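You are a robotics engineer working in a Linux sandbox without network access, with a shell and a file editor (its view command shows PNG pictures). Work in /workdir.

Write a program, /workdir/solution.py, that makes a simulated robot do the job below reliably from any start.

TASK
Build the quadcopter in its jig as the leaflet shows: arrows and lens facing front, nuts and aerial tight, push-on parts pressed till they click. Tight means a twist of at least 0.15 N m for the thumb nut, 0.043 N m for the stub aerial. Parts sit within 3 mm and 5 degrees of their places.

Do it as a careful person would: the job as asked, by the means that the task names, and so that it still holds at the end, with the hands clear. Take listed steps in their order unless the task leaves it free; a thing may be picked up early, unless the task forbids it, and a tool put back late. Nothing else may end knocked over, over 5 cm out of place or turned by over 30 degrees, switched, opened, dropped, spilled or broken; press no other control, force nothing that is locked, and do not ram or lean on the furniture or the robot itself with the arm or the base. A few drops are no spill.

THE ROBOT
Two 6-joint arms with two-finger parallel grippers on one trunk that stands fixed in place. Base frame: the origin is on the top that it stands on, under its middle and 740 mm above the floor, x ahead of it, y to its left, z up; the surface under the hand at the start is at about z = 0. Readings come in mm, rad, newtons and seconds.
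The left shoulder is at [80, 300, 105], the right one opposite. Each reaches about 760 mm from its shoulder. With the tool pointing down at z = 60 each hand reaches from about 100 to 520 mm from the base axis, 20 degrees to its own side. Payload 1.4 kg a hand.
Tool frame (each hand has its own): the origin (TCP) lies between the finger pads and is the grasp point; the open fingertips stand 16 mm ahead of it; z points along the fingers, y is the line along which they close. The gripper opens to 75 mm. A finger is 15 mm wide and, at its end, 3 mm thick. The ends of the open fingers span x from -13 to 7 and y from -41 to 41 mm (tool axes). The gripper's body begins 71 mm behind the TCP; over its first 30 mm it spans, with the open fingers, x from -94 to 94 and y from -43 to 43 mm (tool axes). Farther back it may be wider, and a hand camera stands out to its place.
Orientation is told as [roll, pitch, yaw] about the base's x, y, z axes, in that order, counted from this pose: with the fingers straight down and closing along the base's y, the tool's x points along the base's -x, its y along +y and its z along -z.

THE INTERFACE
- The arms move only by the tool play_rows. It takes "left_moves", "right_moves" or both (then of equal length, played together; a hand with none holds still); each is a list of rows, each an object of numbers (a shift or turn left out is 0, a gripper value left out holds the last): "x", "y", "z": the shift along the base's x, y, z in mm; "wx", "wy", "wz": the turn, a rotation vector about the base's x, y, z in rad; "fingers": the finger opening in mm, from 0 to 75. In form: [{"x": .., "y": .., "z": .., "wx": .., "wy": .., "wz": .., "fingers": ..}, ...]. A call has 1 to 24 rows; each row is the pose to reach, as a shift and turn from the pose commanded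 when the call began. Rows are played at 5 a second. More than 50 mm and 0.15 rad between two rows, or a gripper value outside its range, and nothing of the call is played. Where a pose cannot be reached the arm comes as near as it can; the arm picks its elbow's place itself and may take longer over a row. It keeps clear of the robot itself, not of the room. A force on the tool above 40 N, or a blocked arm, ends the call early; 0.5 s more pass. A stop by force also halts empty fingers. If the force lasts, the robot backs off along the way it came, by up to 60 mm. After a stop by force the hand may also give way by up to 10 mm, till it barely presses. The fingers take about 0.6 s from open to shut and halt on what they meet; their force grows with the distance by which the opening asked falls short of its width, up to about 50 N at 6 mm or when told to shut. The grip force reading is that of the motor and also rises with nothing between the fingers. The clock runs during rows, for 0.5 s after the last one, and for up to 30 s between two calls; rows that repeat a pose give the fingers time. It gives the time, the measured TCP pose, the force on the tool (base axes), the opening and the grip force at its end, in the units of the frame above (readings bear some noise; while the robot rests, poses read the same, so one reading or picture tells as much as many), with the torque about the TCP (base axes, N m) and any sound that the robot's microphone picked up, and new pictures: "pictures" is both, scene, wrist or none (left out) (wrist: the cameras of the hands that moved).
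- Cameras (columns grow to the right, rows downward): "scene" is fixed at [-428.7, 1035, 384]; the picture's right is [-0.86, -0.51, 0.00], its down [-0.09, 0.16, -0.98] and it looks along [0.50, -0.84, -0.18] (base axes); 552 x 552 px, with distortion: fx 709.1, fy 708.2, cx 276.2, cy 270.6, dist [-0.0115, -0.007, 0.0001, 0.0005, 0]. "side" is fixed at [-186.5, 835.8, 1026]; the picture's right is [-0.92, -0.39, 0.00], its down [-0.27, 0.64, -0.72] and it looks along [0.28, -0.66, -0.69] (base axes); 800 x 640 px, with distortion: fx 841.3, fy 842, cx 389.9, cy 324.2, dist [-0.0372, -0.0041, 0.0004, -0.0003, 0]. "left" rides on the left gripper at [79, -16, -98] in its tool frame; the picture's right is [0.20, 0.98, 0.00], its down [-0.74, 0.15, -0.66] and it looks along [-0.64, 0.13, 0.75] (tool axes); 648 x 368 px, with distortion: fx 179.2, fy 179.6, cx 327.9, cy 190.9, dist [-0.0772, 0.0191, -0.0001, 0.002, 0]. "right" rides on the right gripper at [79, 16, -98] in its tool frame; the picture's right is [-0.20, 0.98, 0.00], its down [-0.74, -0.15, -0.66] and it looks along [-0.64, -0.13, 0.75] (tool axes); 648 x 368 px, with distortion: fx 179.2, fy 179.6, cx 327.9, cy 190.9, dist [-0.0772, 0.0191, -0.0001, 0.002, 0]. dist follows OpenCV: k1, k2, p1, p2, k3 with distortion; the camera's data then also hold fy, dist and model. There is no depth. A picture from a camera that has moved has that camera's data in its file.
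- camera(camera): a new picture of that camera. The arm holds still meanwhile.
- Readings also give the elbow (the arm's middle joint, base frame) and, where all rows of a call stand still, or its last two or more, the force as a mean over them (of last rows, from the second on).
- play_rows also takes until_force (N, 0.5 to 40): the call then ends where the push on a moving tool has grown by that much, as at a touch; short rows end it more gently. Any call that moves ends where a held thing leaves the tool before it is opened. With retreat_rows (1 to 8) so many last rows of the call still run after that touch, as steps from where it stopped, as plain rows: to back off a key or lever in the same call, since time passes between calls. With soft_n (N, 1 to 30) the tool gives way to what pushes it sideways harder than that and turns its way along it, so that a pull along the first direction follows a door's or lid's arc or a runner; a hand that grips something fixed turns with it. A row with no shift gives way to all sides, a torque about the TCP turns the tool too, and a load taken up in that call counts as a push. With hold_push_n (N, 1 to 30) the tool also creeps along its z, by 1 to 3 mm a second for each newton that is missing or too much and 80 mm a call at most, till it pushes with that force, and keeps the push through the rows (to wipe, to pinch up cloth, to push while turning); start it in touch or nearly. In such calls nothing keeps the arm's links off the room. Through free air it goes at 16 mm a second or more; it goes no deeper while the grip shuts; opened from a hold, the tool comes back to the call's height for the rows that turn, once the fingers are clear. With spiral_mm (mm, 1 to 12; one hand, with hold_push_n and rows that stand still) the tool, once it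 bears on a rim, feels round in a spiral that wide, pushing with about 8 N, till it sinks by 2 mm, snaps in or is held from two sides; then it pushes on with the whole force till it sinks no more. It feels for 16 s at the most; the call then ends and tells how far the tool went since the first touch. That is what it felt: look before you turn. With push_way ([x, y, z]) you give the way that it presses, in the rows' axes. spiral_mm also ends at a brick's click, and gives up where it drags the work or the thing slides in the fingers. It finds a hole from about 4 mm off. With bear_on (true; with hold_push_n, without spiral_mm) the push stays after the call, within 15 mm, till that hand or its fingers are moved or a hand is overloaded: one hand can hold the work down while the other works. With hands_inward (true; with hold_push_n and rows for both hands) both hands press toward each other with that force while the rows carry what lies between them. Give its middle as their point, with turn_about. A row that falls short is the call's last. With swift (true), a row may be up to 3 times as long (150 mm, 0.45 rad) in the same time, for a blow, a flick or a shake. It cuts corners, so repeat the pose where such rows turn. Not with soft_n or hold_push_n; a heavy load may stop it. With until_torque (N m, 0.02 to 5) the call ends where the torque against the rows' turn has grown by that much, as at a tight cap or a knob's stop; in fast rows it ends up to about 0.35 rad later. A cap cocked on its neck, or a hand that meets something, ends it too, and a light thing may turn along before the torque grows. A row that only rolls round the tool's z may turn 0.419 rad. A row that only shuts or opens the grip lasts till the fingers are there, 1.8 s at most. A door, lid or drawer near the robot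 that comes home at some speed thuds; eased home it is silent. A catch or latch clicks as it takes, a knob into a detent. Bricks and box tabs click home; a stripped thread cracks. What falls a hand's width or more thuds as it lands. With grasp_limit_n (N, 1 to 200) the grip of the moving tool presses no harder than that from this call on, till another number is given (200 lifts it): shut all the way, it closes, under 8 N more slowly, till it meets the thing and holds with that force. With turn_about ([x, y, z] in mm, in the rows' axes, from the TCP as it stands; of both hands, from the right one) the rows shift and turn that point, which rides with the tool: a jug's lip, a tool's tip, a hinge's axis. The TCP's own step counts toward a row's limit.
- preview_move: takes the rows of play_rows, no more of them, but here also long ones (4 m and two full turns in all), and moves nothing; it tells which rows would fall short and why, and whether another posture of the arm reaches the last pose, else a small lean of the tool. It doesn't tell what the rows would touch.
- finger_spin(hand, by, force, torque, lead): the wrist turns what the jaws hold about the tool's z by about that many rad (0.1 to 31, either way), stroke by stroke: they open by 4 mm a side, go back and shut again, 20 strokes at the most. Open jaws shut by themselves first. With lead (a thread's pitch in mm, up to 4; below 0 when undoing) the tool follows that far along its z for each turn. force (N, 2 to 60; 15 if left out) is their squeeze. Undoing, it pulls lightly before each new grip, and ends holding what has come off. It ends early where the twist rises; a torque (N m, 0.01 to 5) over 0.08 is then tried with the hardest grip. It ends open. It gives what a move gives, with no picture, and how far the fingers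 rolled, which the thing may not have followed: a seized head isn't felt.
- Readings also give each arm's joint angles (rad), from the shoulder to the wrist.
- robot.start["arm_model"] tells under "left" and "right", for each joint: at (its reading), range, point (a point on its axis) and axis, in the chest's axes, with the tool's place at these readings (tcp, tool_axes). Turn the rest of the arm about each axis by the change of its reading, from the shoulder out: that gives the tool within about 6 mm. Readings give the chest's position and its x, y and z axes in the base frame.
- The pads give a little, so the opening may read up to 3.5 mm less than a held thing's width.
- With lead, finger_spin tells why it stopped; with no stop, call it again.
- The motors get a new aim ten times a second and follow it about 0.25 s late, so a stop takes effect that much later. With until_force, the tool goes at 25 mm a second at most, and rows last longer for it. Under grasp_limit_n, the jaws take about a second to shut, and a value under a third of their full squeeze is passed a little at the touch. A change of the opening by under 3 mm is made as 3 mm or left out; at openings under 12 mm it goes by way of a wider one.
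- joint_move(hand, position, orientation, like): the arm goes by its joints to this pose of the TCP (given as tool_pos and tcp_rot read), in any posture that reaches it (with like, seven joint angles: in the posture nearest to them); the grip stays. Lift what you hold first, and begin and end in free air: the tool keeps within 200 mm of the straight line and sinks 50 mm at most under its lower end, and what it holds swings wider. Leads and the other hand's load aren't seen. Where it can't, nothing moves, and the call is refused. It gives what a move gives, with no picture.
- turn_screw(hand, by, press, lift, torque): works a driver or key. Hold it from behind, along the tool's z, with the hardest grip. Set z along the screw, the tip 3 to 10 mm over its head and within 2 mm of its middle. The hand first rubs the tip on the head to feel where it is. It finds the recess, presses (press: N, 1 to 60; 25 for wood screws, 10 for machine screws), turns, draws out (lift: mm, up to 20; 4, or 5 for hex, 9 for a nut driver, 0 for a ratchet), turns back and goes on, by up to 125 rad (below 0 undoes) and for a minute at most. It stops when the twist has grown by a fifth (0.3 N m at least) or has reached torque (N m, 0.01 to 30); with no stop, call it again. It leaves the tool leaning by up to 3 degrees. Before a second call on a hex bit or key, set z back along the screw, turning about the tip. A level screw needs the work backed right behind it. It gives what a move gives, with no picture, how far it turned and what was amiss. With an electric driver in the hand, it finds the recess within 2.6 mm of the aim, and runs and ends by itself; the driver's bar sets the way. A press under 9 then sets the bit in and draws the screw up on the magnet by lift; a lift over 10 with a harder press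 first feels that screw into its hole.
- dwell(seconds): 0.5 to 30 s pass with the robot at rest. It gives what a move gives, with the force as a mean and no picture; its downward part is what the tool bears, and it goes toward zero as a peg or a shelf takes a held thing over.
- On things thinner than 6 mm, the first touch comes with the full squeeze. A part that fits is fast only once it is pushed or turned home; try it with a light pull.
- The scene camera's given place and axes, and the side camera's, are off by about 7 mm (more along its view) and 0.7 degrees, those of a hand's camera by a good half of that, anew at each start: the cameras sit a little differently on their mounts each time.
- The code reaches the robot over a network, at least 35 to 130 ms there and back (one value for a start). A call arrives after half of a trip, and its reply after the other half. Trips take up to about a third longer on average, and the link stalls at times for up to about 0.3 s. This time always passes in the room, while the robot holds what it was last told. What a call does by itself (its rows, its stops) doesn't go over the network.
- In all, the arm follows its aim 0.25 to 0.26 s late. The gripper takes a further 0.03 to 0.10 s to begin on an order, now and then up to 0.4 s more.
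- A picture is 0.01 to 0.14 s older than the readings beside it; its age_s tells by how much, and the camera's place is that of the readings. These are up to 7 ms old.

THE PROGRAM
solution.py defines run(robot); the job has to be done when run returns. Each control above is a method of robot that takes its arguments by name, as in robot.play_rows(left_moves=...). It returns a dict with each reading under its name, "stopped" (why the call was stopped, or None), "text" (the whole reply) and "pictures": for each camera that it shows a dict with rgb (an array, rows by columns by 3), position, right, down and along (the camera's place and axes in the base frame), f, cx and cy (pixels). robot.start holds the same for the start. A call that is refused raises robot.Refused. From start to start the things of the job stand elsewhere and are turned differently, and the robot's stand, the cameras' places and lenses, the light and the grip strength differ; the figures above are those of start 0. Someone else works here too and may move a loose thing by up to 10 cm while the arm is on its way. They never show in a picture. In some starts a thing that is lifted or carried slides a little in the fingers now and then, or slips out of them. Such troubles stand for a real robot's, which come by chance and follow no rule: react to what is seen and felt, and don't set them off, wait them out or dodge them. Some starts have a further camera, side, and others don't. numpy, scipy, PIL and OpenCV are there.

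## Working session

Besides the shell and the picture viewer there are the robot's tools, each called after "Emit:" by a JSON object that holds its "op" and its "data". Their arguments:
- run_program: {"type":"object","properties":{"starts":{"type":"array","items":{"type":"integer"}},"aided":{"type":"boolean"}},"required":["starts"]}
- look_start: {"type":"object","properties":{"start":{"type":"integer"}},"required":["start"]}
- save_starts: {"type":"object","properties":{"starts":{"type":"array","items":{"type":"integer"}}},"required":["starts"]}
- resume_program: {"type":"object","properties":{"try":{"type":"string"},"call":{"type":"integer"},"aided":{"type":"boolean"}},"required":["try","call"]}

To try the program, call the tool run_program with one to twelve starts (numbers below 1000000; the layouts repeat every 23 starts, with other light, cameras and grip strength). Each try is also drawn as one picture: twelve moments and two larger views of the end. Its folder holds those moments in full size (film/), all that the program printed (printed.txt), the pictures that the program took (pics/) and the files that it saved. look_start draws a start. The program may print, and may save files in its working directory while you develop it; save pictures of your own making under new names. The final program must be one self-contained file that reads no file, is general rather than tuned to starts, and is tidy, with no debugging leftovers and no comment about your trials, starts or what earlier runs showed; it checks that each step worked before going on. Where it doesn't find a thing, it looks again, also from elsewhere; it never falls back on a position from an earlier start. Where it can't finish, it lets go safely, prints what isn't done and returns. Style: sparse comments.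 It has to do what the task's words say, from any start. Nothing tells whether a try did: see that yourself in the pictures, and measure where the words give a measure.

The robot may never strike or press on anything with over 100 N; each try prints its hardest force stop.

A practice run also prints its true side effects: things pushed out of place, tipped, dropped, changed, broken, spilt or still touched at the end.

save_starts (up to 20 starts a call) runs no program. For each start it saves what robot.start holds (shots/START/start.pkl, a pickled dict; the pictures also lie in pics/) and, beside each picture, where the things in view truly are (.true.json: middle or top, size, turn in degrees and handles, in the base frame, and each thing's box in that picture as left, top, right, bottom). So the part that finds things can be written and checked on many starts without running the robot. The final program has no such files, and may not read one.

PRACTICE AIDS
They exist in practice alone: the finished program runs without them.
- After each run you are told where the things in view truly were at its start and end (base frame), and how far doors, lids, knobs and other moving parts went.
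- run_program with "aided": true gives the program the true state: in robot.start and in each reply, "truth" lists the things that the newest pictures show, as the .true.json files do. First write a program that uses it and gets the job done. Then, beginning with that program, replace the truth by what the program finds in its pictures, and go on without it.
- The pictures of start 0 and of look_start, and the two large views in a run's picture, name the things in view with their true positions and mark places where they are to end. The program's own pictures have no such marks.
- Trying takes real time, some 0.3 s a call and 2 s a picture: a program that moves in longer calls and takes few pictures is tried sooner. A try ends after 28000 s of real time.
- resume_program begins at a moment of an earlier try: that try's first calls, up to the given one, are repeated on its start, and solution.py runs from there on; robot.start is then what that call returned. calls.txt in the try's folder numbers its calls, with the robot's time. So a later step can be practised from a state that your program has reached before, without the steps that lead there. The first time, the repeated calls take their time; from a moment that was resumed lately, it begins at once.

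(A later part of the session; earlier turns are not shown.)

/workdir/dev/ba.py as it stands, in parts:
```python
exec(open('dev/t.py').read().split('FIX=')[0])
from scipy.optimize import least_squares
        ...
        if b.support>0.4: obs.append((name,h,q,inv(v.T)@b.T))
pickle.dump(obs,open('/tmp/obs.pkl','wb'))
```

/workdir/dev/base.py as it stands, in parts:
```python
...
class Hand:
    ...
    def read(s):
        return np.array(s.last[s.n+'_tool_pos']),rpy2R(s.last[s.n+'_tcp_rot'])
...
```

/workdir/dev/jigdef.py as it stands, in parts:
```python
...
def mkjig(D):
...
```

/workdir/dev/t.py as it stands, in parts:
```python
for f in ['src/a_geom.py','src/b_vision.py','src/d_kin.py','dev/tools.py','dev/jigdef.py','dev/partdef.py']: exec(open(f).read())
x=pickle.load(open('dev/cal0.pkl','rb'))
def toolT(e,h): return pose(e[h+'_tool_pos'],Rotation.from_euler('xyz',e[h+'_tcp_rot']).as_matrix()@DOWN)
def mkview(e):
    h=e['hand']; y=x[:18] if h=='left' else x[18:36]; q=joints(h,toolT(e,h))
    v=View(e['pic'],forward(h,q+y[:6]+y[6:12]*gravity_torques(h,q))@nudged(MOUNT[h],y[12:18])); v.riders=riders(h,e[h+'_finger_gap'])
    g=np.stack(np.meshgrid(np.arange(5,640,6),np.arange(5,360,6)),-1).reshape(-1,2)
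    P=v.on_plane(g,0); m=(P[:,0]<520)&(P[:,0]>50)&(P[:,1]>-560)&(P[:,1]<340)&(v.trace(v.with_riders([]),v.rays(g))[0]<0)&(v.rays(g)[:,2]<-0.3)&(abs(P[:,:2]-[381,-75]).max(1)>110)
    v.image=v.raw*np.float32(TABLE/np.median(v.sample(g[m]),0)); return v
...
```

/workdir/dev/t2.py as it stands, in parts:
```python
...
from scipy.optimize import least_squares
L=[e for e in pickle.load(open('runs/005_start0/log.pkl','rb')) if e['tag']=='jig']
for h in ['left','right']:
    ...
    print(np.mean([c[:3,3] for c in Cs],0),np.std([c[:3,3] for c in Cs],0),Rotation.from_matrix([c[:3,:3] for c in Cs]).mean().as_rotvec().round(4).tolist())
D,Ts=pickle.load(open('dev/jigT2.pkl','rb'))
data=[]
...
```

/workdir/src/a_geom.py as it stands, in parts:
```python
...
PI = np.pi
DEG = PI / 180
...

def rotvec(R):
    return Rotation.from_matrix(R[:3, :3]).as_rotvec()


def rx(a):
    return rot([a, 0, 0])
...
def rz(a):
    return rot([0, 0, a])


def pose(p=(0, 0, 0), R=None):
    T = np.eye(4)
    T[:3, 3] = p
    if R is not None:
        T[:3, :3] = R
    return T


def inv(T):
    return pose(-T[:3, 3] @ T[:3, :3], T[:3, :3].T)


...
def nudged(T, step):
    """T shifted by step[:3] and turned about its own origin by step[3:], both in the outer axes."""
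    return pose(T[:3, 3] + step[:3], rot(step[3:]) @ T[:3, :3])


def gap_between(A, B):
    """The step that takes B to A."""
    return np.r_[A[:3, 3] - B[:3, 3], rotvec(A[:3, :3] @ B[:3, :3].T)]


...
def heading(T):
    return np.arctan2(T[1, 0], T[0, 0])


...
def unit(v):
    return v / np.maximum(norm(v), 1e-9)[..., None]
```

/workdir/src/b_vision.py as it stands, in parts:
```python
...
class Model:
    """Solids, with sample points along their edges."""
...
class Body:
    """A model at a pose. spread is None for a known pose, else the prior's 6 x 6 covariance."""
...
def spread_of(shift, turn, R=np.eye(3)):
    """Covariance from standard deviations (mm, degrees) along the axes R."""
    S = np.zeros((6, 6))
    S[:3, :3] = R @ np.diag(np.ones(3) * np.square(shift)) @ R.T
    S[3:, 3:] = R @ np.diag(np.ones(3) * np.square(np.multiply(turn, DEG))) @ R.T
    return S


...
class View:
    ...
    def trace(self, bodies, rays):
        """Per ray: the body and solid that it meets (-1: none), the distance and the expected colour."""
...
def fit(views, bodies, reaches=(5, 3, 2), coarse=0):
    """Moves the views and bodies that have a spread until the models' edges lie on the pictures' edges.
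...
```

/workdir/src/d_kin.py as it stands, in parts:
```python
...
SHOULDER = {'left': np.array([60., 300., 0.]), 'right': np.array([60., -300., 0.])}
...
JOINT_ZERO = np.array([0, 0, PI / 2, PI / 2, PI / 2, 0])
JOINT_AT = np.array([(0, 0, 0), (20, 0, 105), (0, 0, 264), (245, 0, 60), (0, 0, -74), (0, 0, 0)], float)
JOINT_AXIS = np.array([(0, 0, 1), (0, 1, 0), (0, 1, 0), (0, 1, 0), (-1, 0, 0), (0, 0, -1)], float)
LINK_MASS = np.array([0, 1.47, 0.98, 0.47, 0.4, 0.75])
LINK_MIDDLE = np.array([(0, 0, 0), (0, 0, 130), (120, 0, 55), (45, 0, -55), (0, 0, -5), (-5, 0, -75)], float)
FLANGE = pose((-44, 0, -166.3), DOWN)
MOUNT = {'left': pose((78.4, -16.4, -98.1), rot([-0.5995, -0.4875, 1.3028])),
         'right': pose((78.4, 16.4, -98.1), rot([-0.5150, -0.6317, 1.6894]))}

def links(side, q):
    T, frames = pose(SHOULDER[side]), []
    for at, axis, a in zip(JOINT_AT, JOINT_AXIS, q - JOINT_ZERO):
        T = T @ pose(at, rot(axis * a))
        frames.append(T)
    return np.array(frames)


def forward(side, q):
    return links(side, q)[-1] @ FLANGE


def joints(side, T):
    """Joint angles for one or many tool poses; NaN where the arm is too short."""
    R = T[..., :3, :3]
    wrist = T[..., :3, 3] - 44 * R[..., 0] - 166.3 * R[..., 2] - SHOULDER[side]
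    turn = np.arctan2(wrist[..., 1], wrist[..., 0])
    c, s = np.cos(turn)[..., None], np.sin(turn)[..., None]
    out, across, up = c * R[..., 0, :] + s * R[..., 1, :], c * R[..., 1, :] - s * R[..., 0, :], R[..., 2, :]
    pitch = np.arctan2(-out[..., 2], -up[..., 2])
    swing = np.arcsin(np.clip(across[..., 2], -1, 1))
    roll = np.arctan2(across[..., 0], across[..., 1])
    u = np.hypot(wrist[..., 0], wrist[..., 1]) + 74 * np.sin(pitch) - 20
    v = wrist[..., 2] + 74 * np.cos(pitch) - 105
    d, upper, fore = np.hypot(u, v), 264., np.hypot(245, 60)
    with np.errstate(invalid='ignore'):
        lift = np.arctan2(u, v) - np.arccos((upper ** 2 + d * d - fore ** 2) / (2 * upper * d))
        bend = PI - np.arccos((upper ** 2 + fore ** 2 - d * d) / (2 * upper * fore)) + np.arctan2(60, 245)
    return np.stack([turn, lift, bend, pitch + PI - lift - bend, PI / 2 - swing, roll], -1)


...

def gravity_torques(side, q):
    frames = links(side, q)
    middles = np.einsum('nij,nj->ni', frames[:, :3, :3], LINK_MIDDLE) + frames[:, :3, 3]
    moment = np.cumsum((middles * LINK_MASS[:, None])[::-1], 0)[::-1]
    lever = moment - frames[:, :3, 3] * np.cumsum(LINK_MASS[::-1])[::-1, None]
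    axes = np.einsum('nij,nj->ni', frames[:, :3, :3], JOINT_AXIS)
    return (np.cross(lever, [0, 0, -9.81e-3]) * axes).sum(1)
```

```bash
cd /workdir; cat > dev/ba2.py <<'E'
exec(open('dev/t.py').read().split('FIX=')[0])
from scipy.optimize import least_squares
obs=pickle.load(open('/tmp/obs.pkl','rb'))
LJ=[e for e in pickle.load(open('runs/005_start0/log.pkl','rb')) if e['tag']=='jig']
D,Ts=pickle.load(open('dev/jigT2.pkl','rb'))
J0=pose([381,-78,0])
jo=[(e['hand'],joints(e['hand'],toolT(e,e['hand'])),inv(T)@J0) for e,T in zip(LJ,Ts)]
names=sorted(set(o[0] for o in obs))
truth=dict(nut=(295,269),arm=(390.6,226.1),cam=(156.7,115.1),battery=(489,198),dome=(246,-215),fc=(548,-389),board=(108,-134),prop=(472,-350))
N=24
def camera(h,q,x):
    y=x[:N] if h=='left' else x[N:2*N]
    B=nudged(pose(SHOULDER[h]),y[18:24])@pose(-SHOULDER[h])
    return B@forward(h,q+y[:6]+y[6:12]*gravity_torques(h,q))@nudged(MOUNT[h],y[12:18])
def res(x,pr,raw=False):
    r=[];J=pose(np.array([381,-78,0])+x[2*N:2*N+3],rz(x[2*N+3])); P=x[2*N+4:].reshape(-1,2); o=[]
    for h,q,Z in jo:
        C=camera(h,q,x); d=gap_between(C@Z,J); r+=list(d[:3]/0.5)+list(d[3:]/DEG/0.12); o.append(('jig',h,np.r_[d[:3],d[3:]/DEG],q))
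    for n,h,q,Z in obs:
        C=camera(h,q,x); p=(C@Z)[:3,3]; d=p-np.r_[truth[n]+P[names.index(n)],0]; u=unit(p-C[:3,3]); al=d@u
        r+=list((d-al*u)/0.6+u*al/3); o.append((n,h,np.r_[d-al*u,al],q))
    if raw: return o
    return np.r_[r,x/pr]
for nm,base in [('nobase',[1e-5]*6),('base',[10,10,4,0.02,0.02,1e-5])]:
    pr=np.array(([0.04]*6+[0.003]*6+[3]*3+[0.01]*3+base)*2+[30,30,3,0.1]+[50]*(2*len(names)))
    s=least_squares(res,np.zeros(len(pr)),args=(pr,),x_scale=pr,loss='soft_l1',f_scale=2,max_nfev=15); x=s.x
    sd=np.sqrt(np.diag(np.linalg.inv(s.jac.T@s.jac)))
    print(nm,s.cost)
    for k in (0,N): y=x[k:]; print(' off',y[:6]/DEG,sd[k:k+6]/DEG,'flex',y[6:12]/DEG,'\n  mount',y[12:15],y[15:18]/DEG,'base',y[18:21],y[21:24]/DEG)
    print(' jig',x[2*N:2*N+3],x[2*N+3]/DEG,dict(zip(names,x[2*N+4:].reshape(-1,2).round(1).tolist())))
    if nm=='nobase':
        for o in res(x,pr,True):
            if o[0]!='jig' or o[1]=='left': print(o[0],o[1],o[2],o[3])
E
time python3 dev/ba2.py
```

```text
nobase 1097.345396551409
 off [ 0.18  3.87 -0.25  3.96 -2.03  0.39] [0.09 0.43 0.73 0.19 0.08 0.55] flex [-0.   -0.19 -0.4   0.75 -0.25 -0.  ] 
  mount [0.7  3.06 0.81] [-0.43  0.44 -0.2 ] base [ 0. -0.  0.] [ 0. -0.  0.]
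 off [ 1.68 -0.23 -0.15 -0.44  1.76 -2.14] [0.1  0.29 0.53 0.12 0.03 0.53] flex [ 0.    0.01  0.06  0.24 -0.08  0.01] 
  mount [ 0.02 -1.29 -0.85] [-0.13 -0.39 -0.02] base [-0.  0.  0.] [-0. -0.  0.]
 jig [0.24 5.34 2.08] 3.4564482157786545 {'arm': [-7.1, 4.8], 'battery': [-6.5, 6.6], 'board': [-1.4, -0.1], 'cam': [-7.6, -2.2], 'dome': [-1.1, 1.0], 'fc': [2.9, 6.5], 'nut': [-7.7, 5.6], 'prop': [2.1, 4.8]}
jig left [ 0.3  -0.12  1.01  0.93  0.07  0.06] [-0.77  0.77  0.91  1.35  2.09  1.55]
jig left [-0.44 -1.79  1.47 -0.19 -0.09  0.5 ] [-0.94  0.58  1.22  0.93  1.67  1.1 ]
jig left [ 0.47 -2.27  2.93  0.06 -0.53  0.72] [-0.82  0.91  0.65  1.36  1.96  0.98]
jig left [-1.01 -0.05  0.75  0.6   0.11  0.69] [-0.8   0.85  0.73  1.25  1.92  0.72]
jig left [-7.42  1.85  0.44 -0.69 -0.07 -4.7 ] [-0.82  0.42  1.65  0.35  1.91  0.34]
jig left [ 1.19  0.98 -0.85  0.15 -0.01 -0.25] [-0.75  0.39  1.68  0.3   1.75  0.19]
jig left [ 2.39 -0.38 -3.4   0.87 -1.85 -4.38] [-0.94  0.38  1.68  0.35  1.31 -0.15]
jig left [ 2.12  2.49 -1.62 -0.68 -1.88 -6.67] [-0.98  0.55  1.37  0.7   1.01 -0.47]
jig left [ 1.01  3.55 -0.75 -2.23 -0.31 -2.33] [-0.9   0.69  1.06  0.97  1.29 -0.65]
jig left [-0.78 -2.2   0.79  0.06  0.53  0.69] [-0.83  0.67  1.07  1.03  1.4  -0.86]
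jig left [ 0.52  3.66  0.9  -0.36 -0.08 -4.76] [-1.01  0.62  1.2   0.97  0.96 -1.22]
jig left [-1.25 -0.97  0.01 -1.06  0.93 -0.17] [-0.81  0.7   0.99  1.2   1.37 -1.42]
jig left [ -5.05   8.68 -14.33   0.3    2.34   0.08] [-0.89  0.73  0.93  1.31  1.2  -1.75]
battery left [-0.62 -0.2   0.11 12.09] [-0.07  0.72  1.02  1.41  1.44 -1.74]
battery left [ 1.87 -1.01 -0.17  3.66] [-0.34  0.46  1.57  0.7   0.92 -1.15]
battery left [16.33  0.2   4.27 -3.26] [-0.12  0.98  0.54  1.39  1.74 -0.52]
battery left [-4.57 -0.01 -4.27  5.73] [-0.21  0.34  1.79  0.3   1.63  0.01]
battery left [-0.16  0.81 -0.75  4.36] [-0.14  0.63  1.25  1.05  2.23  1.28]
battery left [-0.37 -0.03  0.1   2.33] [-0.41  0.74  0.99  1.41  1.69  1.72]
cam left [ 0.38  1.86  0.43 -0.88] [-0.75 -0.33  2.28  1.13  1.44 -1.56]
cam left [ 1.54 -2.26  1.27 -4.36] [-1.28 -0.33  2.37  1.03  0.86 -1.45]
cam left [ 0.48  0.87  0.03 -0.67] [-0.91 -0.03  2.03  1.01  1.54 -0.46]
cam left [-0.32 -1.85  1.6  -8.08] [-1.07 -0.65  2.6   0.47  1.5  -0.  ]
cam left [-0.58 -0.31  0.14 -0.1 ] [-1.21  0.17  1.85  1.12  1.56  0.5 ]
cam left [-0.78  0.62 -0.17 -2.32] [-0.87 -0.33  2.37  1.04  2.28  1.45]
arm left [-0.02 -0.92 -0.42  3.72] [-0.09  0.2   1.8   1.14  1.5  -1.67]
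arm left [ 1.75 -1.15 -1.37  0.05] [-0.47  0.33  1.71  0.95  0.86 -1.36]
arm left [-1.8   0.5  -0.02  0.88] [-0.24  0.51  1.35  1.12  1.58 -0.55]
arm left [0.18 0.19 0.14 1.  ] [-0.25  0.06  2.09  0.35  1.6   0.05]
arm left [-1.64  0.49 -0.18 -2.12] [-0.39  0.53  1.33  1.19  1.7   0.56]
arm left [-0.05  0.73 -0.48  2.07] [-0.16  0.37  1.65  1.1   2.31  1.45]
arm left [ 1.37 -0.18 -0.22 -2.07] [-0.58  0.29  1.7   1.15  1.6   1.63]
nut left [ 0.53  0.93  0.06 -2.27] [ 0.16 -0.07  2.08  1.11  1.43 -1.61]
nut left [ 1.66 -0.74 -0.34 -3.72] [-0.36 -0.09  2.19  1.1   0.82 -1.56]
nut left [-0.82  1.14 -0.   -1.52] [ 0.06  0.01  2.    0.97  1.57 -0.43]
nut left [ 0.61 -0.64  0.58 -6.37] [-0.17 -0.5   2.55  0.36  1.52 -0.03]
nut left [-0.8  -0.64 -0.06 -1.98] [-0.25  0.1   1.91  1.06  1.68  0.5 ]
nut left [-0.99  0.93 -0.95 -3.2 ] [ 0.06 -0.09  2.17  0.97  2.26  1.43]
nut left [ 0.39 -0.77  0.21 -3.88] [-0.52 -0.27  2.26  1.13  1.61  1.5 ]
dome right [-0.49 -1.    0.24  2.65] [ 0.04 -0.35  2.28  1.17  1.67  1.51]
dome right [ 0.48 -0.13  0.4   1.04] [ 0.6  -0.37  2.39  0.99  2.29  1.38]
dome right [ 0.16 -0.51  0.09  1.95] [ 0.21 -0.09  2.08  0.96  1.43  0.41]
dome right [-0.29  0.08 -0.28  0.58] [ 0.58 -0.59  2.57  0.45  1.7   0.12]
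dome right [0.03 1.43 0.33 3.04] [ 0.53 -0.03  2.01  1.06  1.45 -0.52]
dome right [-0.31 -0.36 -0.32  0.8 ] [ 0.25 -0.29  2.32  1.06  0.86 -1.44]
dome right [0.35 0.96 0.2  1.24] [ 0.82 -0.47  2.35  1.04  1.49 -1.48]
fc right [ 0.44 -0.67 -0.1   0.22] [-0.06  0.65  1.17  1.2   1.42 -1.76]
fc right [-0.27  0.12  0.01  0.99] [-0.28  1.    0.66  1.31  0.85 -1.31]
fc right [0.37 1.05 0.08 0.34] [-0.19  0.59  1.44  0.44  1.51 -0.02]
fc right [ 0.06  0.01 -0.01  0.13] [-0.08  0.87  0.89  1.23  2.31  1.32]
fc right [-0.61 -0.36  0.19  1.07] [-0.32  0.84  0.87  1.42  1.7   1.75]
board right [ 0.59 -0.1   0.66 -2.69] [ 1.64 -0.54  2.48  1.15  2.3   1.57]
board right [-0.25  0.48  0.28 -3.26] [ 1.36 -0.94  2.65  0.73  1.83  0.38]
board right [-0.07 -0.2  -0.24 -3.06] [ 1.35 -0.94  2.65  0.73  1.83  0.38]
prop right [ 0.08  0.15 -0.05  6.44] [-0.29  0.49  1.45  1.23  1.7   1.73]
base 1039.022684539397
 off [ 0.7   0.34 -0.88  4.19 -2.22  1.93] [0.85 0.85 0.62 0.33 0.14 0.57] flex [-0.   -0.08 -0.1   0.2  -0.06 -0.  ] 
  mount [ 0.89  2.59 -0.35] [ 0.35  0.33 -0.09] base [ 1.22 -7.43 -2.83] [0.85 1.04 0.  ]
 off [ 0.05 -0.06  0.03 -0.78  1.44 -2.26] [0.84 0.42 0.51 0.27 0.07 0.53] flex [-0.    0.03  0.11  0.16  0.04  0.  ] 
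  mount [ 0.04 -1.46 -0.92] [-0.26 -0.38 -0.02] base [-0.59  6.68  1.04] [-0.06 -0.56  0.  ]
 jig [4.06 3.07 1.79] 2.084119237905948 {'arm': [-5.7, 2.0], 'battery': [-5.7, 4.5], 'board': [0.3, 3.7], 'cam': [-5.2, -6.6], 'dome': [-1.0, 2.9], 'fc': [-1.1, 0.6], 'nut': [-7.7, 1.1], 'prop': [-1.1, 1.2]}
real	0m55.426s
user	0m57.777s
sys	0m0.124s
```

```bash
cd /workdir; python3 - <<'E'
s=open('src/d_kin.py').read()
a=s.index('def links'); b=s.index('def joints')
s=s[:a]+'''def links(side, q):
    """The frames of the six links, for one or many sets of joint angles."""
    a = (np.asarray(q) - JOINT_ZERO)[..., None, None]
    K = np.cross(np.eye(3), JOINT_AXIS[:, None])
    frames = np.zeros(a.shape[:-2] + (4, 4))
    frames[..., :3, :3] = np.eye(3) + np.sin(a) * K + (1 - np.cos(a)) * (K @ K)
    frames[..., :3, 3], frames[..., 3, 3] = JOINT_AT, 1
    frames[..., 0, :3, 3] += SHOULDER[side]
    for k in range(1, 6):
        frames[..., k, :, :] = frames[..., k - 1, :, :] @ frames[..., k, :, :]
    return frames


def forward(side, q):
    return links(side, q)[..., -1, :, :] @ FLANGE


'''+s[b:]
a=s.index('def gravity_torques')
s=s[:a]+'''def joint_axes(frames):
    return (frames[..., :3, :3] @ JOINT_AXIS[..., None])[..., 0]


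def gravity_torques(side, q):
    frames = links(side, q)
    middles = (frames[..., :3, :3] @ LINK_MIDDLE[..., None])[..., 0] + frames[..., :3, 3]
    beyond = np.triu(np.ones((6, 6))) * LINK_MASS
    lever = beyond @ middles - frames[..., :3, 3] * beyond.sum(1)[:, None]
    return (np.cross(lever, [0, 0, -9.81e-3]) * joint_axes(frames)).sum(-1)


# ---------------------------------------------------------------- calibration

SIDES = ('left', 'right')
ERROR_SPREAD = np.r_[[2 * DEG] * 6, np.array([0.01, 0.04, 0.1, 0.15, 0.15, 0.01]) * DEG, [2.5] * 3, [0.45 * DEG] * 3]
ERROR_USUAL = np.r_[np.zeros(6), np.array([0, 0.03, 0.12, 0.15, 0, 0]) * DEG, np.zeros(6)]


class Calibration:
    """Estimates each arm's joint offsets, flex and camera mount together with the poses of the things seen."""

    def __init__(self):
        self.errors = {side: ERROR_USUAL.copy() for side in SIDES}
        self.sightings = []
        self.doubt = np.diag(np.tile(ERROR_SPREAD, 2) ** 2)

    def true_joints(self, side, q):
        e = self.errors[side]
        return q + e[:6] + e[6:12] * gravity_torques(side, q)

    def read_joints(self, side, T):
        """What the joints read when the tool truly is at T."""
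        q = joints(side, T)
        return 2 * q - self.true_joints(side, q)

    def tool(self, side, q):
        return forward(side, self.true_joints(side, q))

    def mount(self, side):
        return nudged(MOUNT[side], self.errors[side][12:])

    def camera(self, side, q):
        return self.tool(side, q) @ self.mount(side)

    def slopes(self, side, q, points):
        """How points that ride on the camera shift and turn with each of the arm's errors: (n, 6, 18)."""
        frames = links(side, self.true_joints(side, q))
        tool = frames[:, -1] @ FLANGE
        axes, tool_axes = joint_axes(frames), tool[:, :3, :3].transpose(0, 2, 1)
        by_joint = np.concatenate([np.cross(axes, points[:, None] - frames[..., :3, 3]), axes], -1)
        lever = points - (tool @ self.mount(side))[:, :3, 3]
        by_mount = np.concatenate([np.concatenate([tool_axes, 0 * tool_axes], -1),
                                   np.concatenate([np.cross(tool_axes, lever[:, None]), tool_axes], -1)], 1)
        by_flex = by_joint * gravity_torques(side, q)[..., None]
        return np.concatenate([by_joint, by_flex, by_mount], 1).transpose(0, 2, 1)

    def uncertainty(self, side, q, point):
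        """The covariance of where a thing seen at this point lies."""
        k = 18 * SIDES.index(side)
        J = self.slopes(side, q[None], point[None])[0]
        return J @ self.doubt[k:k + 18, k:k + 18] @ J.T

    def add(self, side, q, mark, seen_at, camera, covariance):
        """mark is a body with an anchor: its pose's prior mean and covariance."""
        self.sightings.append((side, q, mark, inv(camera) @ seen_at, np.linalg.inv(covariance)))

    def solve(self, rounds=2):
        marks = list({id(s[2]): s[2] for s in self.sightings}.values())
        slot = {id(m): 36 + 6 * k for k, m in enumerate(marks)}
        n = 36 + 6 * len(marks)
        for _ in range(rounds):
            H, g = np.zeros((n, n)), np.zeros(n)
            for m in marks:
                s, info = slice(slot[id(m)], slot[id(m)] + 6), np.linalg.inv(m.anchor[1])
                H[s, s], g[s] = info, info @ gap_between(m.anchor[0], m.T)
            self.misfit = []
            for k, side in enumerate(SIDES):
                own = np.arange(18) + 18 * k
                H[own, own], g[own] = ERROR_SPREAD ** -2, (ERROR_USUAL - self.errors[side]) / ERROR_SPREAD ** 2
                mine = [s for s in self.sightings if s[0] == side]
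                if not mine:
                    continue
                q = np.array([s[1] for s in mine])
                seen = self.camera(side, q) @ np.array([s[3] for s in mine])
                for (_, _, mark, _, info), T, J in zip(mine, seen, self.slopes(side, q, seen[:, :3, 3])):
                    r, J = gap_between(mark.T, T), np.c_[J, -np.eye(6)]
                    self.misfit.append((side, mark, r, r @ info @ r))
                    W = J.T @ info / (1 + r @ info @ r / 25)
                    idx = np.r_[own, slot[id(mark)] + np.arange(6)]
                    H[np.ix_(idx, idx)] += W @ J
                    g[idx] += W @ r
            doubt = np.linalg.inv(H)
            step = doubt @ g
            for k, side in enumerate(SIDES):
                self.errors[side] = self.errors[side] + step[18 * k:18 * k + 18]
            for m in marks:
                m.T = nudged(m.T, step[slot[id(m)]:slot[id(m)] + 6])
            self.doubt = doubt[:36, :36]
'''
open('src/d_kin.py','w').write(s)
s=open('src/a_geom.py').read()
s=s.replace('''def rotvec(R):
    return Rotation.from_matrix(R[:3, :3]).as_rotvec()
''','''def rotvec(R):
    w = np.array([R[2, 1] - R[1, 2], R[0, 2] - R[2, 0], R[1, 0] - R[0, 1]]) / 2
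    angle = np.arctan2(np.sqrt(w @ w), (np.trace(R[:3, :3]) - 1) / 2)
    return w / np.sinc(angle / PI) if angle < 3 else Rotation.from_matrix(R[:3, :3]).as_rotvec()
''')
open('src/a_geom.py','w').write(s)
E
cat > dev/ba3.py <<'E'
exec(open('dev/t.py').read().split('FIX=')[0])
obs=pickle.load(open('/tmp/obs.pkl','rb'))
LJ=[e for e in pickle.load(open('runs/005_start0/log.pkl','rb')) if e['tag']=='jig']
D,Ts=pickle.load(open('dev/jigT2.pkl','rb')); D['b0']=0
JM=Model(mkjig(D),2.5)
truth=dict(nut=(295,269),arm=(390.6,226.1),cam=(156.7,115.1),battery=(489,198),dome=(246,-215),fc=(548,-389),board=(108,-134),prop=(472,-350))
C=Calibration(); C.errors['left']=x[:18].copy(); C.errors['right']=x[18:36].copy()
jig=Body(JM,pose([381,-78,0])); jig.T=nudged(jig.T,np.r_[x[36:39],0,0,x[39]]); jig.anchor=(pose([381,-78,0]),spread_of((100,100,3),(0.01,0.01,50)))
marks={}
for it in range(2):
    C.sightings=[]
    for e in LJ:
        h=e['hand']; q=joints(h,toolT(e,h)); v=mkview(e); v.T=C.camera(h,q)
        b=Body(JM,jig.T,spread_of(5,2)); fit([v],[b],(6,4,3,2),coarse=10)
        if b.support>0.5: C.add(h,q,jig,b.T,v.T,4*b.doubt+spread_of(0.35,0.1))
        else: print('bad',h,b.support)
    for n,h,q,Z in obs:
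        T=C.camera(h,q); S=T@Z
        if n not in marks:
            marks[n]=Body(None,pose([*S[:2,3],0],rz(heading(S)))); marks[n].anchor=(marks[n].T,spread_of((100,100,0.05),(0.1,0.1,50))); marks[n].name=n
        u=unit(S[:3,3]-T[:3,3]); cov=spread_of(0.7,20); cov[:3,:3]+=np.outer(u,u)*16
        C.add(h,q,marks[n],S,T,cov)
    t=time.time(); C.solve(8); print(time.time()-t)
    sd=np.sqrt(np.diag(C.doubt))
    for k,h in enumerate(SIDES): y=C.errors[h]; print(' off',y[:6]/DEG,sd[18*k:18*k+6]/DEG,'flex',y[6:12]/DEG,'\n  mount',y[12:15],y[15:18]/DEG,sd[18*k+12:18*k+15])
    print(jig.T[:3,3],heading(jig.T)/DEG,{n:(m.T[:2,3]-truth[n]).round(1).tolist() for n,m in marks.items()})
for h in SIDES:
    r=np.array([m[2] for m in C.misfit if m[0]==h and m[1] is jig]); print(h,r[:,:3].std(0),r[:,3:].std(0)/DEG)
for m in C.misfit:
    if m[3]>12: print(m[0],getattr(m[1],'name','jig'),m[2][:3],m[2][3:]/DEG,m[3])
E
time python3 dev/ba3.py
```

```text
0.07664012908935547
 off [ 0.56  0.51 -0.46  3.09 -1.69  1.14] [0.08 0.29 0.43 0.13 0.08 0.43] flex [-0.   -0.02  0.07  0.14 -0.02 -0.  ] 
  mount [1.5  2.38 1.25] [-0.32 -0.08 -0.12] [0.3  0.91 0.47]
 off [ 1.96 -0.7   0.13 -0.52  1.68 -2.09] [0.09 0.26 0.42 0.11 0.04 0.42] flex [-0.    0.04  0.06  0.27 -0.06  0.  ] 
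  mount [-0.1  -1.24 -1.03] [-0.09 -0.37 -0.02] [0.23 0.89 0.4 ]
[379.44 -74.51   2.37] 1.4069885464130003 {'battery': [-10.6, 9.3], 'cam': [-9.8, 1.8], 'arm': [-11.4, 7.3], 'nut': [-12.4, 6.5], 'dome': [-2.2, 1.9], 'fc': [2.5, 9.3], 'board': [-2.7, -0.2], 'prop': [1.5, 7.2]}
0.05771493911743164
 off [ 0.56  0.43 -0.39  3.04 -1.69  1.12] [0.08 0.29 0.43 0.13 0.07 0.43] flex [-0.   -0.01  0.07  0.14 -0.01 -0.  ] 
  mount [1.44 2.33 1.1 ] [-0.35 -0.06 -0.12] [0.3  0.91 0.47]
 off [ 1.96 -0.7   0.13 -0.52  1.68 -2.09] [0.09 0.26 0.42 0.11 0.04 0.42] flex [-0.    0.04  0.06  0.27 -0.06  0.  ] 
  mount [-0.1  -1.25 -1.04] [-0.09 -0.37 -0.02] [0.23 0.89 0.4 ]
[379.39 -74.49   2.38] 1.4101233089419971 {'battery': [-10.7, 9.4], 'cam': [-9.8, 1.8], 'arm': [-11.5, 7.4], 'nut': [-12.5, 6.5], 'dome': [-2.2, 1.9], 'fc': [2.5, 9.4], 'board': [-2.7, -0.2], 'prop': [1.5, 7.3]}
left [1.04 0.75 0.85] [0.19 0.18 0.17]
right [0.42 0.48 0.34] [0.11 0.11 0.09]
left jig [1.51 0.63 0.38] [ 0.23 -0.17  0.33] 22.980604279159046
left jig [-2.44  1.54 -2.86] [ 0.77  0.43 -0.05] 124.050423942083
left jig [-0.88 -0.86 -0.26] [ 0.23 -0.05  0.02] 13.071135802911215
left jig [ 1.64  0.89 -0.13] [ 0.22 -0.18  0.01] 29.28292385965995
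left jig [-0.99 -0.62  0.37] [ 0.16 -0.18 -0.27] 18.148983220193724
left jig [0.59 0.78 0.07] [ 0.08 -0.13  0.34] 13.306549341200485
left battery [-19.9    0.84  -7.21] [ 0.07  0.86 -0.01] 909.0609020448562
left battery [1.3  0.08 8.5 ] [-0.46  0.38  0.26] 97.99189389656411
right jig [-0.83  1.04 -0.27] [ 0.   -0.1   0.03] 13.611530709195002
right jig [ 0.97 -0.61  0.22] [-0.32 -0.12 -0.15] 13.629720144128802
real	0m8.796s
user	0m8.677s
sys	0m0.224s
```

```bash
cd /workdir; cat >> dev/ba3.py <<'E'
pickle.dump([(s[0],s[1],getattr(s[2],'name','jig'),s[3],s[4]) for s in C.sightings],open('/tmp/sight.pkl','wb'))
E
python3 dev/ba3.py >/dev/null; cat > dev/ba4.py <<'E'
for f in ['src/a_geom.py','src/b_vision.py','src/d_kin.py','dev/tools.py']: exec(open(f).read())
from scipy.optimize import least_squares
S=pickle.load(open('/tmp/sight.pkl','rb'))
truth=dict(nut=(295,269),arm=(390.6,226.1),cam=(156.7,115.1),battery=(489,198),dome=(246,-215),fc=(548,-389),board=(108,-134),prop=(472,-350))
names=sorted(truth); N=24+36
def camera(h,q,y):
    qq=q+y[:6]+y[6:12]*gravity_torques(h,q)
    T=np.tile(nudged(pose(SHOULDER[h]),y[18:24]),(len(q),1,1))
    for k in range(6):
        M=np.tile(pose(JOINT_AT[k]),(len(q),1,1)); M[:,:3,:3]=Rotation.from_rotvec(np.outer(qq[:,k]-JOINT_ZERO[k],JOINT_AXIS[k])).as_matrix()
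        T=T@M@nudged(np.eye(4),y[24+6*k:30+6*k])
    return T@FLANGE@nudged(MOUNT[h],y[12:18])
G={h:[s for s in S if s[0]==h] for h in SIDES}
W={h:np.array([np.linalg.cholesky(s[4]).T for s in G[h]]) for h in SIDES}
def res(x,pr,raw=False):
    J=pose(np.array([381,-78,0])+x[2*N:2*N+3],rz(x[2*N+3])); P=x[2*N+4:].reshape(-1,2); r=[];o=[]
    for k,h in enumerate(SIDES):
        T=camera(h,np.array([s[1] for s in G[h]]),x[k*N:k*N+N])@np.array([s[3] for s in G[h]])
        d=np.array([gap_between(J,t) if s[2]=='jig' else np.r_[np.r_[truth[s[2]]+P[names.index(s[2])],0]-t[:3,3],0,0,0] for s,t in zip(G[h],T)])
        r.append((W[h]@d[...,None]).ravel()); o.append(d)
    return o if raw else np.r_[np.concatenate(r),x/pr]
z=1e-5
for nm,mount,base,lk in [('plain',0.008,[z]*6,[z]*6),('mountfree',0.08,[z]*6,[z]*6),('base',0.008,[10,10,5,0.03,0.03,z],[z]*6),('len',0.008,[z]*6,[4,4,4,z,z,z]),('twist',0.008,[z]*6,[z,z,z,.03,.03,.03])]:
    pr=np.array(([0.04]*6+[0.003]*6+[3]*3+[mount]*3+base+lk*6)*2+[30,30,3,0.1]+[0.7]*(2*len(names)))
    act=np.flatnonzero(pr>z)
    def full(u): x=np.zeros(len(pr)); x[act]=u; return x
    s=least_squares(lambda u:res(full(u),pr),np.zeros(len(act)),x_scale=pr[act],loss='cauchy',f_scale=3,max_nfev=25); x=full(s.x)
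    print('==',nm,'%.0f'%s.cost)
    for k,d,h in zip((0,N),res(x,pr,True),SIDES):
        y=x[k:]; m=np.array([s[2]=='jig' for s in G[h]])
        print(' off',y[:6]/DEG,'flex',y[6:12]/DEG,'mount',y[12:15],y[15:18]/DEG,'\n  base',y[18:21],y[21:24]/DEG,'jig res',np.median(abs(d[m]),0)*[1,1,1,57,57,57])
        if lk[0]>z: print(y[24:60].reshape(6,6)[:,:3].tolist().__repr__()[:0],y[24:60].reshape(6,6)[:,:3].ravel())
        if lk[3]>z: print(y[24:60].reshape(6,6)[:,3:].ravel()/DEG)
    print(' jig',x[2*N:2*N+3],'%.2f'%(x[2*N+3]/DEG),dict(zip(names,x[2*N+4:].reshape(-1,2).round(1).tolist())))
E
time python3 dev/ba4.py
```

```text
== plain 328
 off [ 0.48  2.24 -1.36  3.42 -1.7   1.39] flex [-0.   -0.11  0.    0.22 -0.29 -0.  ] mount [1.6  2.32 1.81] [-0.19  0.04 -0.07] 
  base [0. 0. 0.] [0. 0. 0.] jig res [0.31 0.57 0.25 0.2  0.1  0.06]
 off [ 1.39 -0.89  0.3  -0.56  1.71 -2.21] flex [ 0.    0.05  0.05  0.29 -0.04  0.01] mount [-0.12 -1.27 -1.08] [-0.16 -0.38 -0.02] 
  base [0. 0. 0.] [0. 0. 0.] jig res [0.19 0.25 0.28 0.11 0.08 0.07]
 jig [0.44 0.06 2.34] 0.97 {'arm': [-7.4, 5.6], 'battery': [-6.8, 8.2], 'board': [-0.6, -0.5], 'cam': [-8.1, -0.9], 'dome': [-1.3, -0.2], 'fc': [1.1, 4.1], 'nut': [-8.7, 5.6], 'prop': [0.3, 1.4]}
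== mountfree 327
 off [ 0.48  2.25 -1.36  3.42 -1.7   1.85] flex [-0.   -0.11  0.    0.23 -0.29 -0.  ] mount [1.48 1.32 1.81] [-0.2   0.04 -0.53] 
  base [0. 0. 0.] [0. 0. 0.] jig res [0.31 0.56 0.25 0.2  0.1  0.06]
 off [ 1.38 -0.89  0.3  -0.56  1.71 -2.09] flex [-0.    0.05  0.05  0.29 -0.04  0.01] mount [-0.07 -1.56 -1.07] [-0.16 -0.39 -0.15] 
  base [0. 0. 0.] [0. 0. 0.] jig res [0.19 0.25 0.28 0.11 0.08 0.07]
 jig [0.44 0.05 2.34] 0.98 {'arm': [-7.4, 5.6], 'battery': [-6.8, 8.2], 'board': [-0.6, -0.5], 'cam': [-8.1, -0.9], 'dome': [-1.3, -0.2], 'fc': [1.1, 4.1], 'nut': [-8.7, 5.6], 'prop': [0.3, 1.4]}
== base 175
 off [-0.4  -0.05 -0.25  3.44 -1.3   1.26] flex [0.   0.05 0.05 0.15 0.01 0.  ] mount [ 0.93  2.76 -0.23] [-0.1  -0.   -0.08] 
  base [15.17 -1.34 -4.6 ] [-0.04 -0.79  0.  ] jig res [0.6  0.55 0.24 0.07 0.07 0.11]
 off [ 0.32 -0.12  0.27 -0.72  1.38 -2.22] flex [0.   0.04 0.07 0.23 0.08 0.01] mount [-0.17 -1.46 -1.02] [-0.24 -0.34 -0.01] 
  base [0.79 2.99 0.19] [-0.02 -0.74  0.  ] jig res [0.22 0.31 0.15 0.06 0.08 0.1 ]
 jig [ 3.92 -2.23  1.74] 0.02 {'arm': [0.1, 0.1], 'battery': [-0.1, 0.3], 'board': [0.3, -0.2], 'cam': [-0.1, -0.1], 'dome': [-0.4, 0.1], 'fc': [0.1, -0.3], 'nut': [0.1, 0.2], 'prop': [0.0, -0.1]}
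== len 269
 off [ 0.43 -0.07  0.53  3.49 -1.76  1.69] flex [-0.    0.02 -0.13  0.14  0.   -0.  ] mount [0.98 0.94 0.97] [ 0.08 -0.01  0.01] 
  base [0. 0. 0.] [0. 0. 0.] jig res [0.4  0.62 0.33 0.08 0.06 0.09]
 [ 2.37 -0.04 -5.7  -0.39 -0.04  5.38  3.02 -0.04  2.39 -0.18 -0.04  0.96 -0.18 -0.73 -1.73 -1.75  1.69 -1.73]
 off [ 0.67 -0.91  0.05 -0.65  1.79 -2.36] flex [-0.    0.05  0.12  0.28 -0.03  0.01] mount [-0.02 -0.51 -0.28] [-0.27 -0.39 -0.06] 
  base [0. 0. 0.] [0. 0. 0.] jig res [0.23 0.24 0.14 0.07 0.07 0.06]
 [ 1.23  0.16  1.92 -0.63  0.16 -1.11 -1.01  0.16 -0.74  0.29  0.16 -0.39  0.29  0.85  0.49  0.04 -0.91  0.49]
 jig [ 2.17 -3.38  2.52] 0.46 {'arm': [-5.4, 4.2], 'battery': [-3.1, 6.4], 'board': [-0.2, -0.5], 'cam': [-9.1, -1.0], 'dome': [-0.6, -1.2], 'fc': [0.0, -0.3], 'nut': [-8.8, 5.0], 'prop': [-0.1, -0.3]}
== twist 284
 off [ 0.28 -2.49 -0.3   2.44  0.98  0.84] flex [ 0.   -0.01  0.01  0.17 -0.21  0.  ] mount [2.08 2.33 2.77] [ 0.07  0.07 -0.09] 
  base [0. 0. 0.] [0. 0. 0.] jig res [0.45 0.63 0.28 0.1  0.05 0.09]
[ 0.53  3.98  0.16  0.19 -1.32  0.08  0.02 -0.17 -0.1   2.68  1.3   0.43 -0.55 -0.09 -0.47  0.05 -0.02 -0.47]
 off [ 0.6  -0.85  0.28 -0.36  1.47 -1.12] flex [-0.    0.06  0.04  0.3   0.02  0.  ] mount [ 0.28 -1.4  -1.5 ] [-0.04 -0.1   0.03] 
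  base [0. 0. 0.] [0. 0. 0.] jig res [0.24 0.26 0.3  0.07 0.08 0.07]
[-0.18  0.22  0.34 -0.05 -0.47 -0.15  0.07  0.16 -0.15  0.82 -0.2   0.14 -0.81  0.07  0.62  0.2  -0.29  0.62]
 jig [ 1.89 -2.28  2.59] 0.55 {'arm': [-4.4, 5.4], 'battery': [-3.8, 7.6], 'board': [-0.4, -0.7], 'cam': [-5.6, -2.8], 'dome': [-0.9, -0.9], 'fc': [0.6, 0.7], 'nut': [-5.7, 5.9], 'prop': [0.3, 0.1]}
real	0m23.399s
user	0m33.335s
sys	0m0.104s
```

```bash
cd /workdir; sed -i "s/^for nm,mount,base,lk in .*/for nm,mount,base,lk in [('shift',0.008,[15,15,15,z,z,z],[z]*6),('base',0.008,[15,15,15,0.03,0.03,z],[z]*6),('len',0.008,[z]*6,[20,20,20,z,z,z]),('base+len',0.008,[15,15,15,0.03,0.03,z],[10,10,10,z,z,z]),('all',0.008,[15,15,15,0.03,0.03,z],[5,5,5,.02,.02,.02])]:/" dev/ba4.py; cat >> dev/ba4.py <<'E'
    if nm=='shift':
        for k,d,h in zip((0,N),res(x,pr,True),SIDES):
            if h=='left':
                for s_,dd in zip(G[h],d):
                    if s_[2] in('jig','battery'): print(s_[2],dd[:3],dd[3:]/DEG,s_[1])
E
time python3 dev/ba4.py
```

```text
== shift 207
 off [-0.48 -0.99 -0.09  3.55 -1.74  1.4 ] flex [ 0.    0.06  0.05  0.15 -0.03 -0.  ] mount [ 1.01  2.46 -0.18] [-0.12 -0.06 -0.07] 
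  base [14.41 -2.5  -4.68] [0. 0. 0.] jig res [0.58 0.57 0.29 0.07 0.08 0.09]
 off [ 0.38 -1.11  0.71 -0.55  1.7  -2.23] flex [ 0.    0.06  0.01  0.3  -0.05  0.01] mount [-0.13 -1.28 -1.33] [-0.16 -0.38 -0.02] 
  base [ 0.57  3.47 -0.42] [0. 0. 0.] jig res [0.19 0.24 0.28 0.11 0.09 0.07]
 jig [ 4.21 -2.6   2.59] -0.02 {'arm': [-0.1, 0.1], 'battery': [-0.3, 0.3], 'board': [1.3, 0.5], 'cam': [0.3, -0.4], 'dome': [-0.2, -0.2], 'fc': [-0.1, -0.4], 'nut': [-0.3, 0.3], 'prop': [-0.2, -0.2]}
jig [1.71 0.43 0.41] [ 0.07 -0.22  0.35] [-0.77  0.77  0.91  1.35  2.09  1.55]
jig [ 0.48 -0.18 -0.29] [ 0.07 -0.01  0.16] [-0.94  0.58  1.22  0.93  1.67  1.1 ]
jig [-2.24  1.48 -2.65] [ 0.62  0.26 -0.05] [-0.82  0.91  0.65  1.36  1.96  0.98]
jig [-0.68 -0.93 -0.07] [ 0.11 -0.19  0.02] [-0.8   0.85  0.73  1.25  1.92  0.72]
jig [ 1.37  0.98 -0.25] [ 0.21 -0.09 -0.  ] [-0.82  0.42  1.65  0.35  1.91  0.34]
jig [-0.78 -0.6   0.29] [ 0.13 -0.08 -0.29] [-0.75  0.39  1.68  0.3   1.75  0.19]
jig [ 0.43  0.36 -0.28] [ 0.01 -0.12 -0.13] [-0.94  0.38  1.68  0.35  1.31 -0.15]
jig [ 0.79  0.57 -0.05] [ 0.01 -0.03  0.02] [-0.98  0.55  1.37  0.7   1.01 -0.47]
jig [-0.48 -1.01  0.42] [-0.01 -0.08 -0.09] [-0.9   0.69  1.06  0.97  1.29 -0.65]
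jig [-0.58 -0.57  0.14] [ 0.07 -0.08  0.01] [-0.83  0.67  1.07  1.03  1.4  -0.86]
jig [ 0.05  0.21 -0.98] [-0.02 -0.01  0.1 ] [-1.01  0.62  1.2   0.97  0.96 -1.22]
jig [-0.55 -0.52  0.61] [ 0.04 -0.23 -0.06] [-0.81  0.7   0.99  1.2   1.37 -1.42]
jig [0.49 0.55 0.01] [-0.   -0.04  0.34] [-0.89  0.73  0.93  1.31  1.2  -1.75]
battery [ 3.58 -2.54  9.83] [0. 0. 0.] [-0.07  0.72  1.02  1.41  1.44 -1.74]
battery [-2.05 -2.38  2.37] [0. 0. 0.] [-0.34  0.46  1.57  0.7   0.92 -1.15]
battery [-20.02   1.44  -7.11] [0. 0. 0.] [-0.12  0.98  0.54  1.39  1.74 -0.52]
battery [1.26 0.22 8.09] [0. 0. 0.] [-0.21  0.34  1.79  0.3   1.63  0.01]
battery [-0.22  2.7   3.73] [0. 0. 0.] [-0.14  0.63  1.25  1.05  2.23  1.28]
battery [0.52 0.43 1.52] [0. 0. 0.] [-0.41  0.74  0.99  1.41  1.69  1.72]
== base 174
 off [-0.4  -0.14 -0.27  3.49 -1.3   1.25] flex [0.   0.05 0.05 0.15 0.   0.  ] mount [ 0.9   2.76 -0.33] [-0.1  -0.   -0.08] 
  base [15.25 -1.4  -5.05] [-0.04 -0.79  0.  ] jig res [0.61 0.57 0.23 0.07 0.08 0.11]
 off [ 0.32 -0.11  0.26 -0.72  1.38 -2.22] flex [-0.    0.04  0.07  0.23  0.08  0.01] mount [-0.16 -1.46 -1.01] [-0.24 -0.34 -0.01] 
  base [0.77 3.01 0.21] [-0.02 -0.74  0.  ] jig res [0.23 0.31 0.15 0.06 0.08 0.1 ]
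 jig [ 3.91 -2.18  1.74] 0.02 {'arm': [0.1, 0.1], 'battery': [-0.1, 0.3], 'board': [0.2, -0.2], 'cam': [-0.1, -0.1], 'dome': [-0.4, 0.1], 'fc': [0.1, -0.3], 'nut': [0.1, 0.2], 'prop': [0.0, -0.1]}
== len 264
 off [ 0.44  0.51  1.    1.73 -1.77  1.65] flex [-0.    0.08 -0.13  0.16 -0.   -0.  ] mount [0.06 0.06 0.05] [0.09 0.01 0.06] 
  base [0. 0. 0.] [0. 0. 0.] jig res [0.37 0.67 0.28 0.05 0.09 0.08]
 [ -0.52  -0.09 -10.31  -7.87  -0.08   6.81   3.    -0.08  12.92   0.11  -0.09   1.19   0.08  -0.84  -2.23  -2.68   2.68  -2.21]
 off [ 0.67 -0.53 -0.38 -0.49  1.79 -2.34] flex [-0.    0.05  0.1   0.3  -0.03  0.01] mount [-0.   -0.03 -0.01] [-0.27 -0.39 -0.08] 
  base [0. 0. 0.] [0. 0. 0.] jig res [0.27 0.25 0.13 0.07 0.07 0.06]
 [ 2.47  0.15  2.75 -2.42  0.16 -1.36 -1.48  0.14 -2.28  0.17  0.14 -0.39  0.17  0.85  0.63  0.04 -1.44  0.63]
 jig [ 2.14 -3.47  2.59] 0.47 {'arm': [-5.2, 4.1], 'battery': [-2.9, 6.2], 'board': [-0.3, -0.5], 'cam': [-9.3, -1.1], 'dome': [-0.6, -1.2], 'fc': [-0.0, -0.4], 'nut': [-8.8, 4.9], 'prop': [-0.2, -0.3]}
== base+len 165
 off [-0.34  0.49  0.93  2.54 -1.23  1.15] flex [-0.    0.03 -0.17  0.14 -0.01 -0.  ] mount [ 0.06  0.24 -0.04] [-0.09  0.02  0.03] 
  base [15.79 -2.08 -6.92] [ 0.53 -0.4   0.  ] jig res [0.54 0.61 0.22 0.04 0.04 0.12]
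 [-5.89  0.04 -3.07 -1.79  0.03  1.18  0.42  0.03  6.24 -0.3   0.03  3.   -0.3   0.11  0.41 -0.71  2.72  0.41]
 off [ 0.32  0.01 -0.09 -0.55  1.41 -2.18] flex [-0.    0.02  0.06  0.25  0.02  0.01] mount [-0.01 -0.13 -0.05] [-0.25 -0.36 -0.07] 
  base [0.73 3.01 1.08] [-0.19 -0.45  0.  ] jig res [0.22 0.29 0.16 0.06 0.07 0.09]
 [-0.29  0.04  0.48  0.43  0.04 -0.4  -0.12  0.04 -2.08 -0.27  0.04 -0.12 -0.27  0.13  0.52  0.09 -1.44  0.53]
 jig [ 4.02 -1.9   0.71] 0.03 {'arm': [0.2, -0.1], 'battery': [-0.1, 0.2], 'board': [0.2, -0.1], 'cam': [-0.0, 0.0], 'dome': [-0.4, 0.3], 'fc': [0.1, -0.2], 'nut': [-0.1, -0.2], 'prop': [0.1, 0.0]}
== all 153
 off [-0.64  0.36  0.61  2.77 -0.55  0.89] flex [-0.    0.02 -0.21  0.14 -0.02 -0.  ] mount [ 0.17  0.71 -0.16] [ 0.01 -0.01 -0.  ] 
  base [15.78 -2.63 -8.61] [ 0.48 -0.41  0.  ] jig res [0.45 0.47 0.23 0.06 0.03 0.06]
 [-3.81  1.28 -0.93 -0.26  1.26  0.94  0.73  1.26  2.19 -0.51  1.25  2.99 -0.53  0.08  0.44 -0.45  1.99  0.44]
[ 0.65 -0.24 -0.16 -0.1   0.09  0.31 -0.33  0.15 -0.12  0.22  0.61  0.34  0.14 -0.07 -0.22  0.08  0.03 -0.22]
 off [ 0.15  0.05  0.08 -0.67  1.   -1.47] flex [0.   0.02 0.07 0.24 0.06 0.01] mount [ 0.08 -0.45 -0.22] [-0.04 -0.06 -0.03] 
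  base [0.38 3.03 1.39] [-0.15 -0.51  0.  ] jig res [0.23 0.22 0.15 0.05 0.06 0.06]
 [ 0.03  0.72  0.15 -0.03  0.72 -0.29 -0.24  0.72 -0.89 -0.22  0.72 -0.09 -0.22  0.11  0.61 -0.21 -1.27  0.61]
[ 0.49  0.01  0.04 -0.24  0.01 -0.09 -0.15  0.02 -0.11 -0.2  -0.17  0.13 -0.25  0.06  0.35  0.19 -0.32  0.35]
 jig [ 4.16 -2.21  0.85] -0.09 {'arm': [0.2, 0.0], 'battery': [-0.1, 0.3], 'board': [0.1, -0.0], 'cam': [0.3, -0.1], 'dome': [-0.4, 0.0], 'fc': [0.1, -0.0], 'nut': [-0.2, -0.1], 'prop': [0.0, -0.1]}
real	0m28.084s
user	0m37.093s
sys	0m0.096s
```

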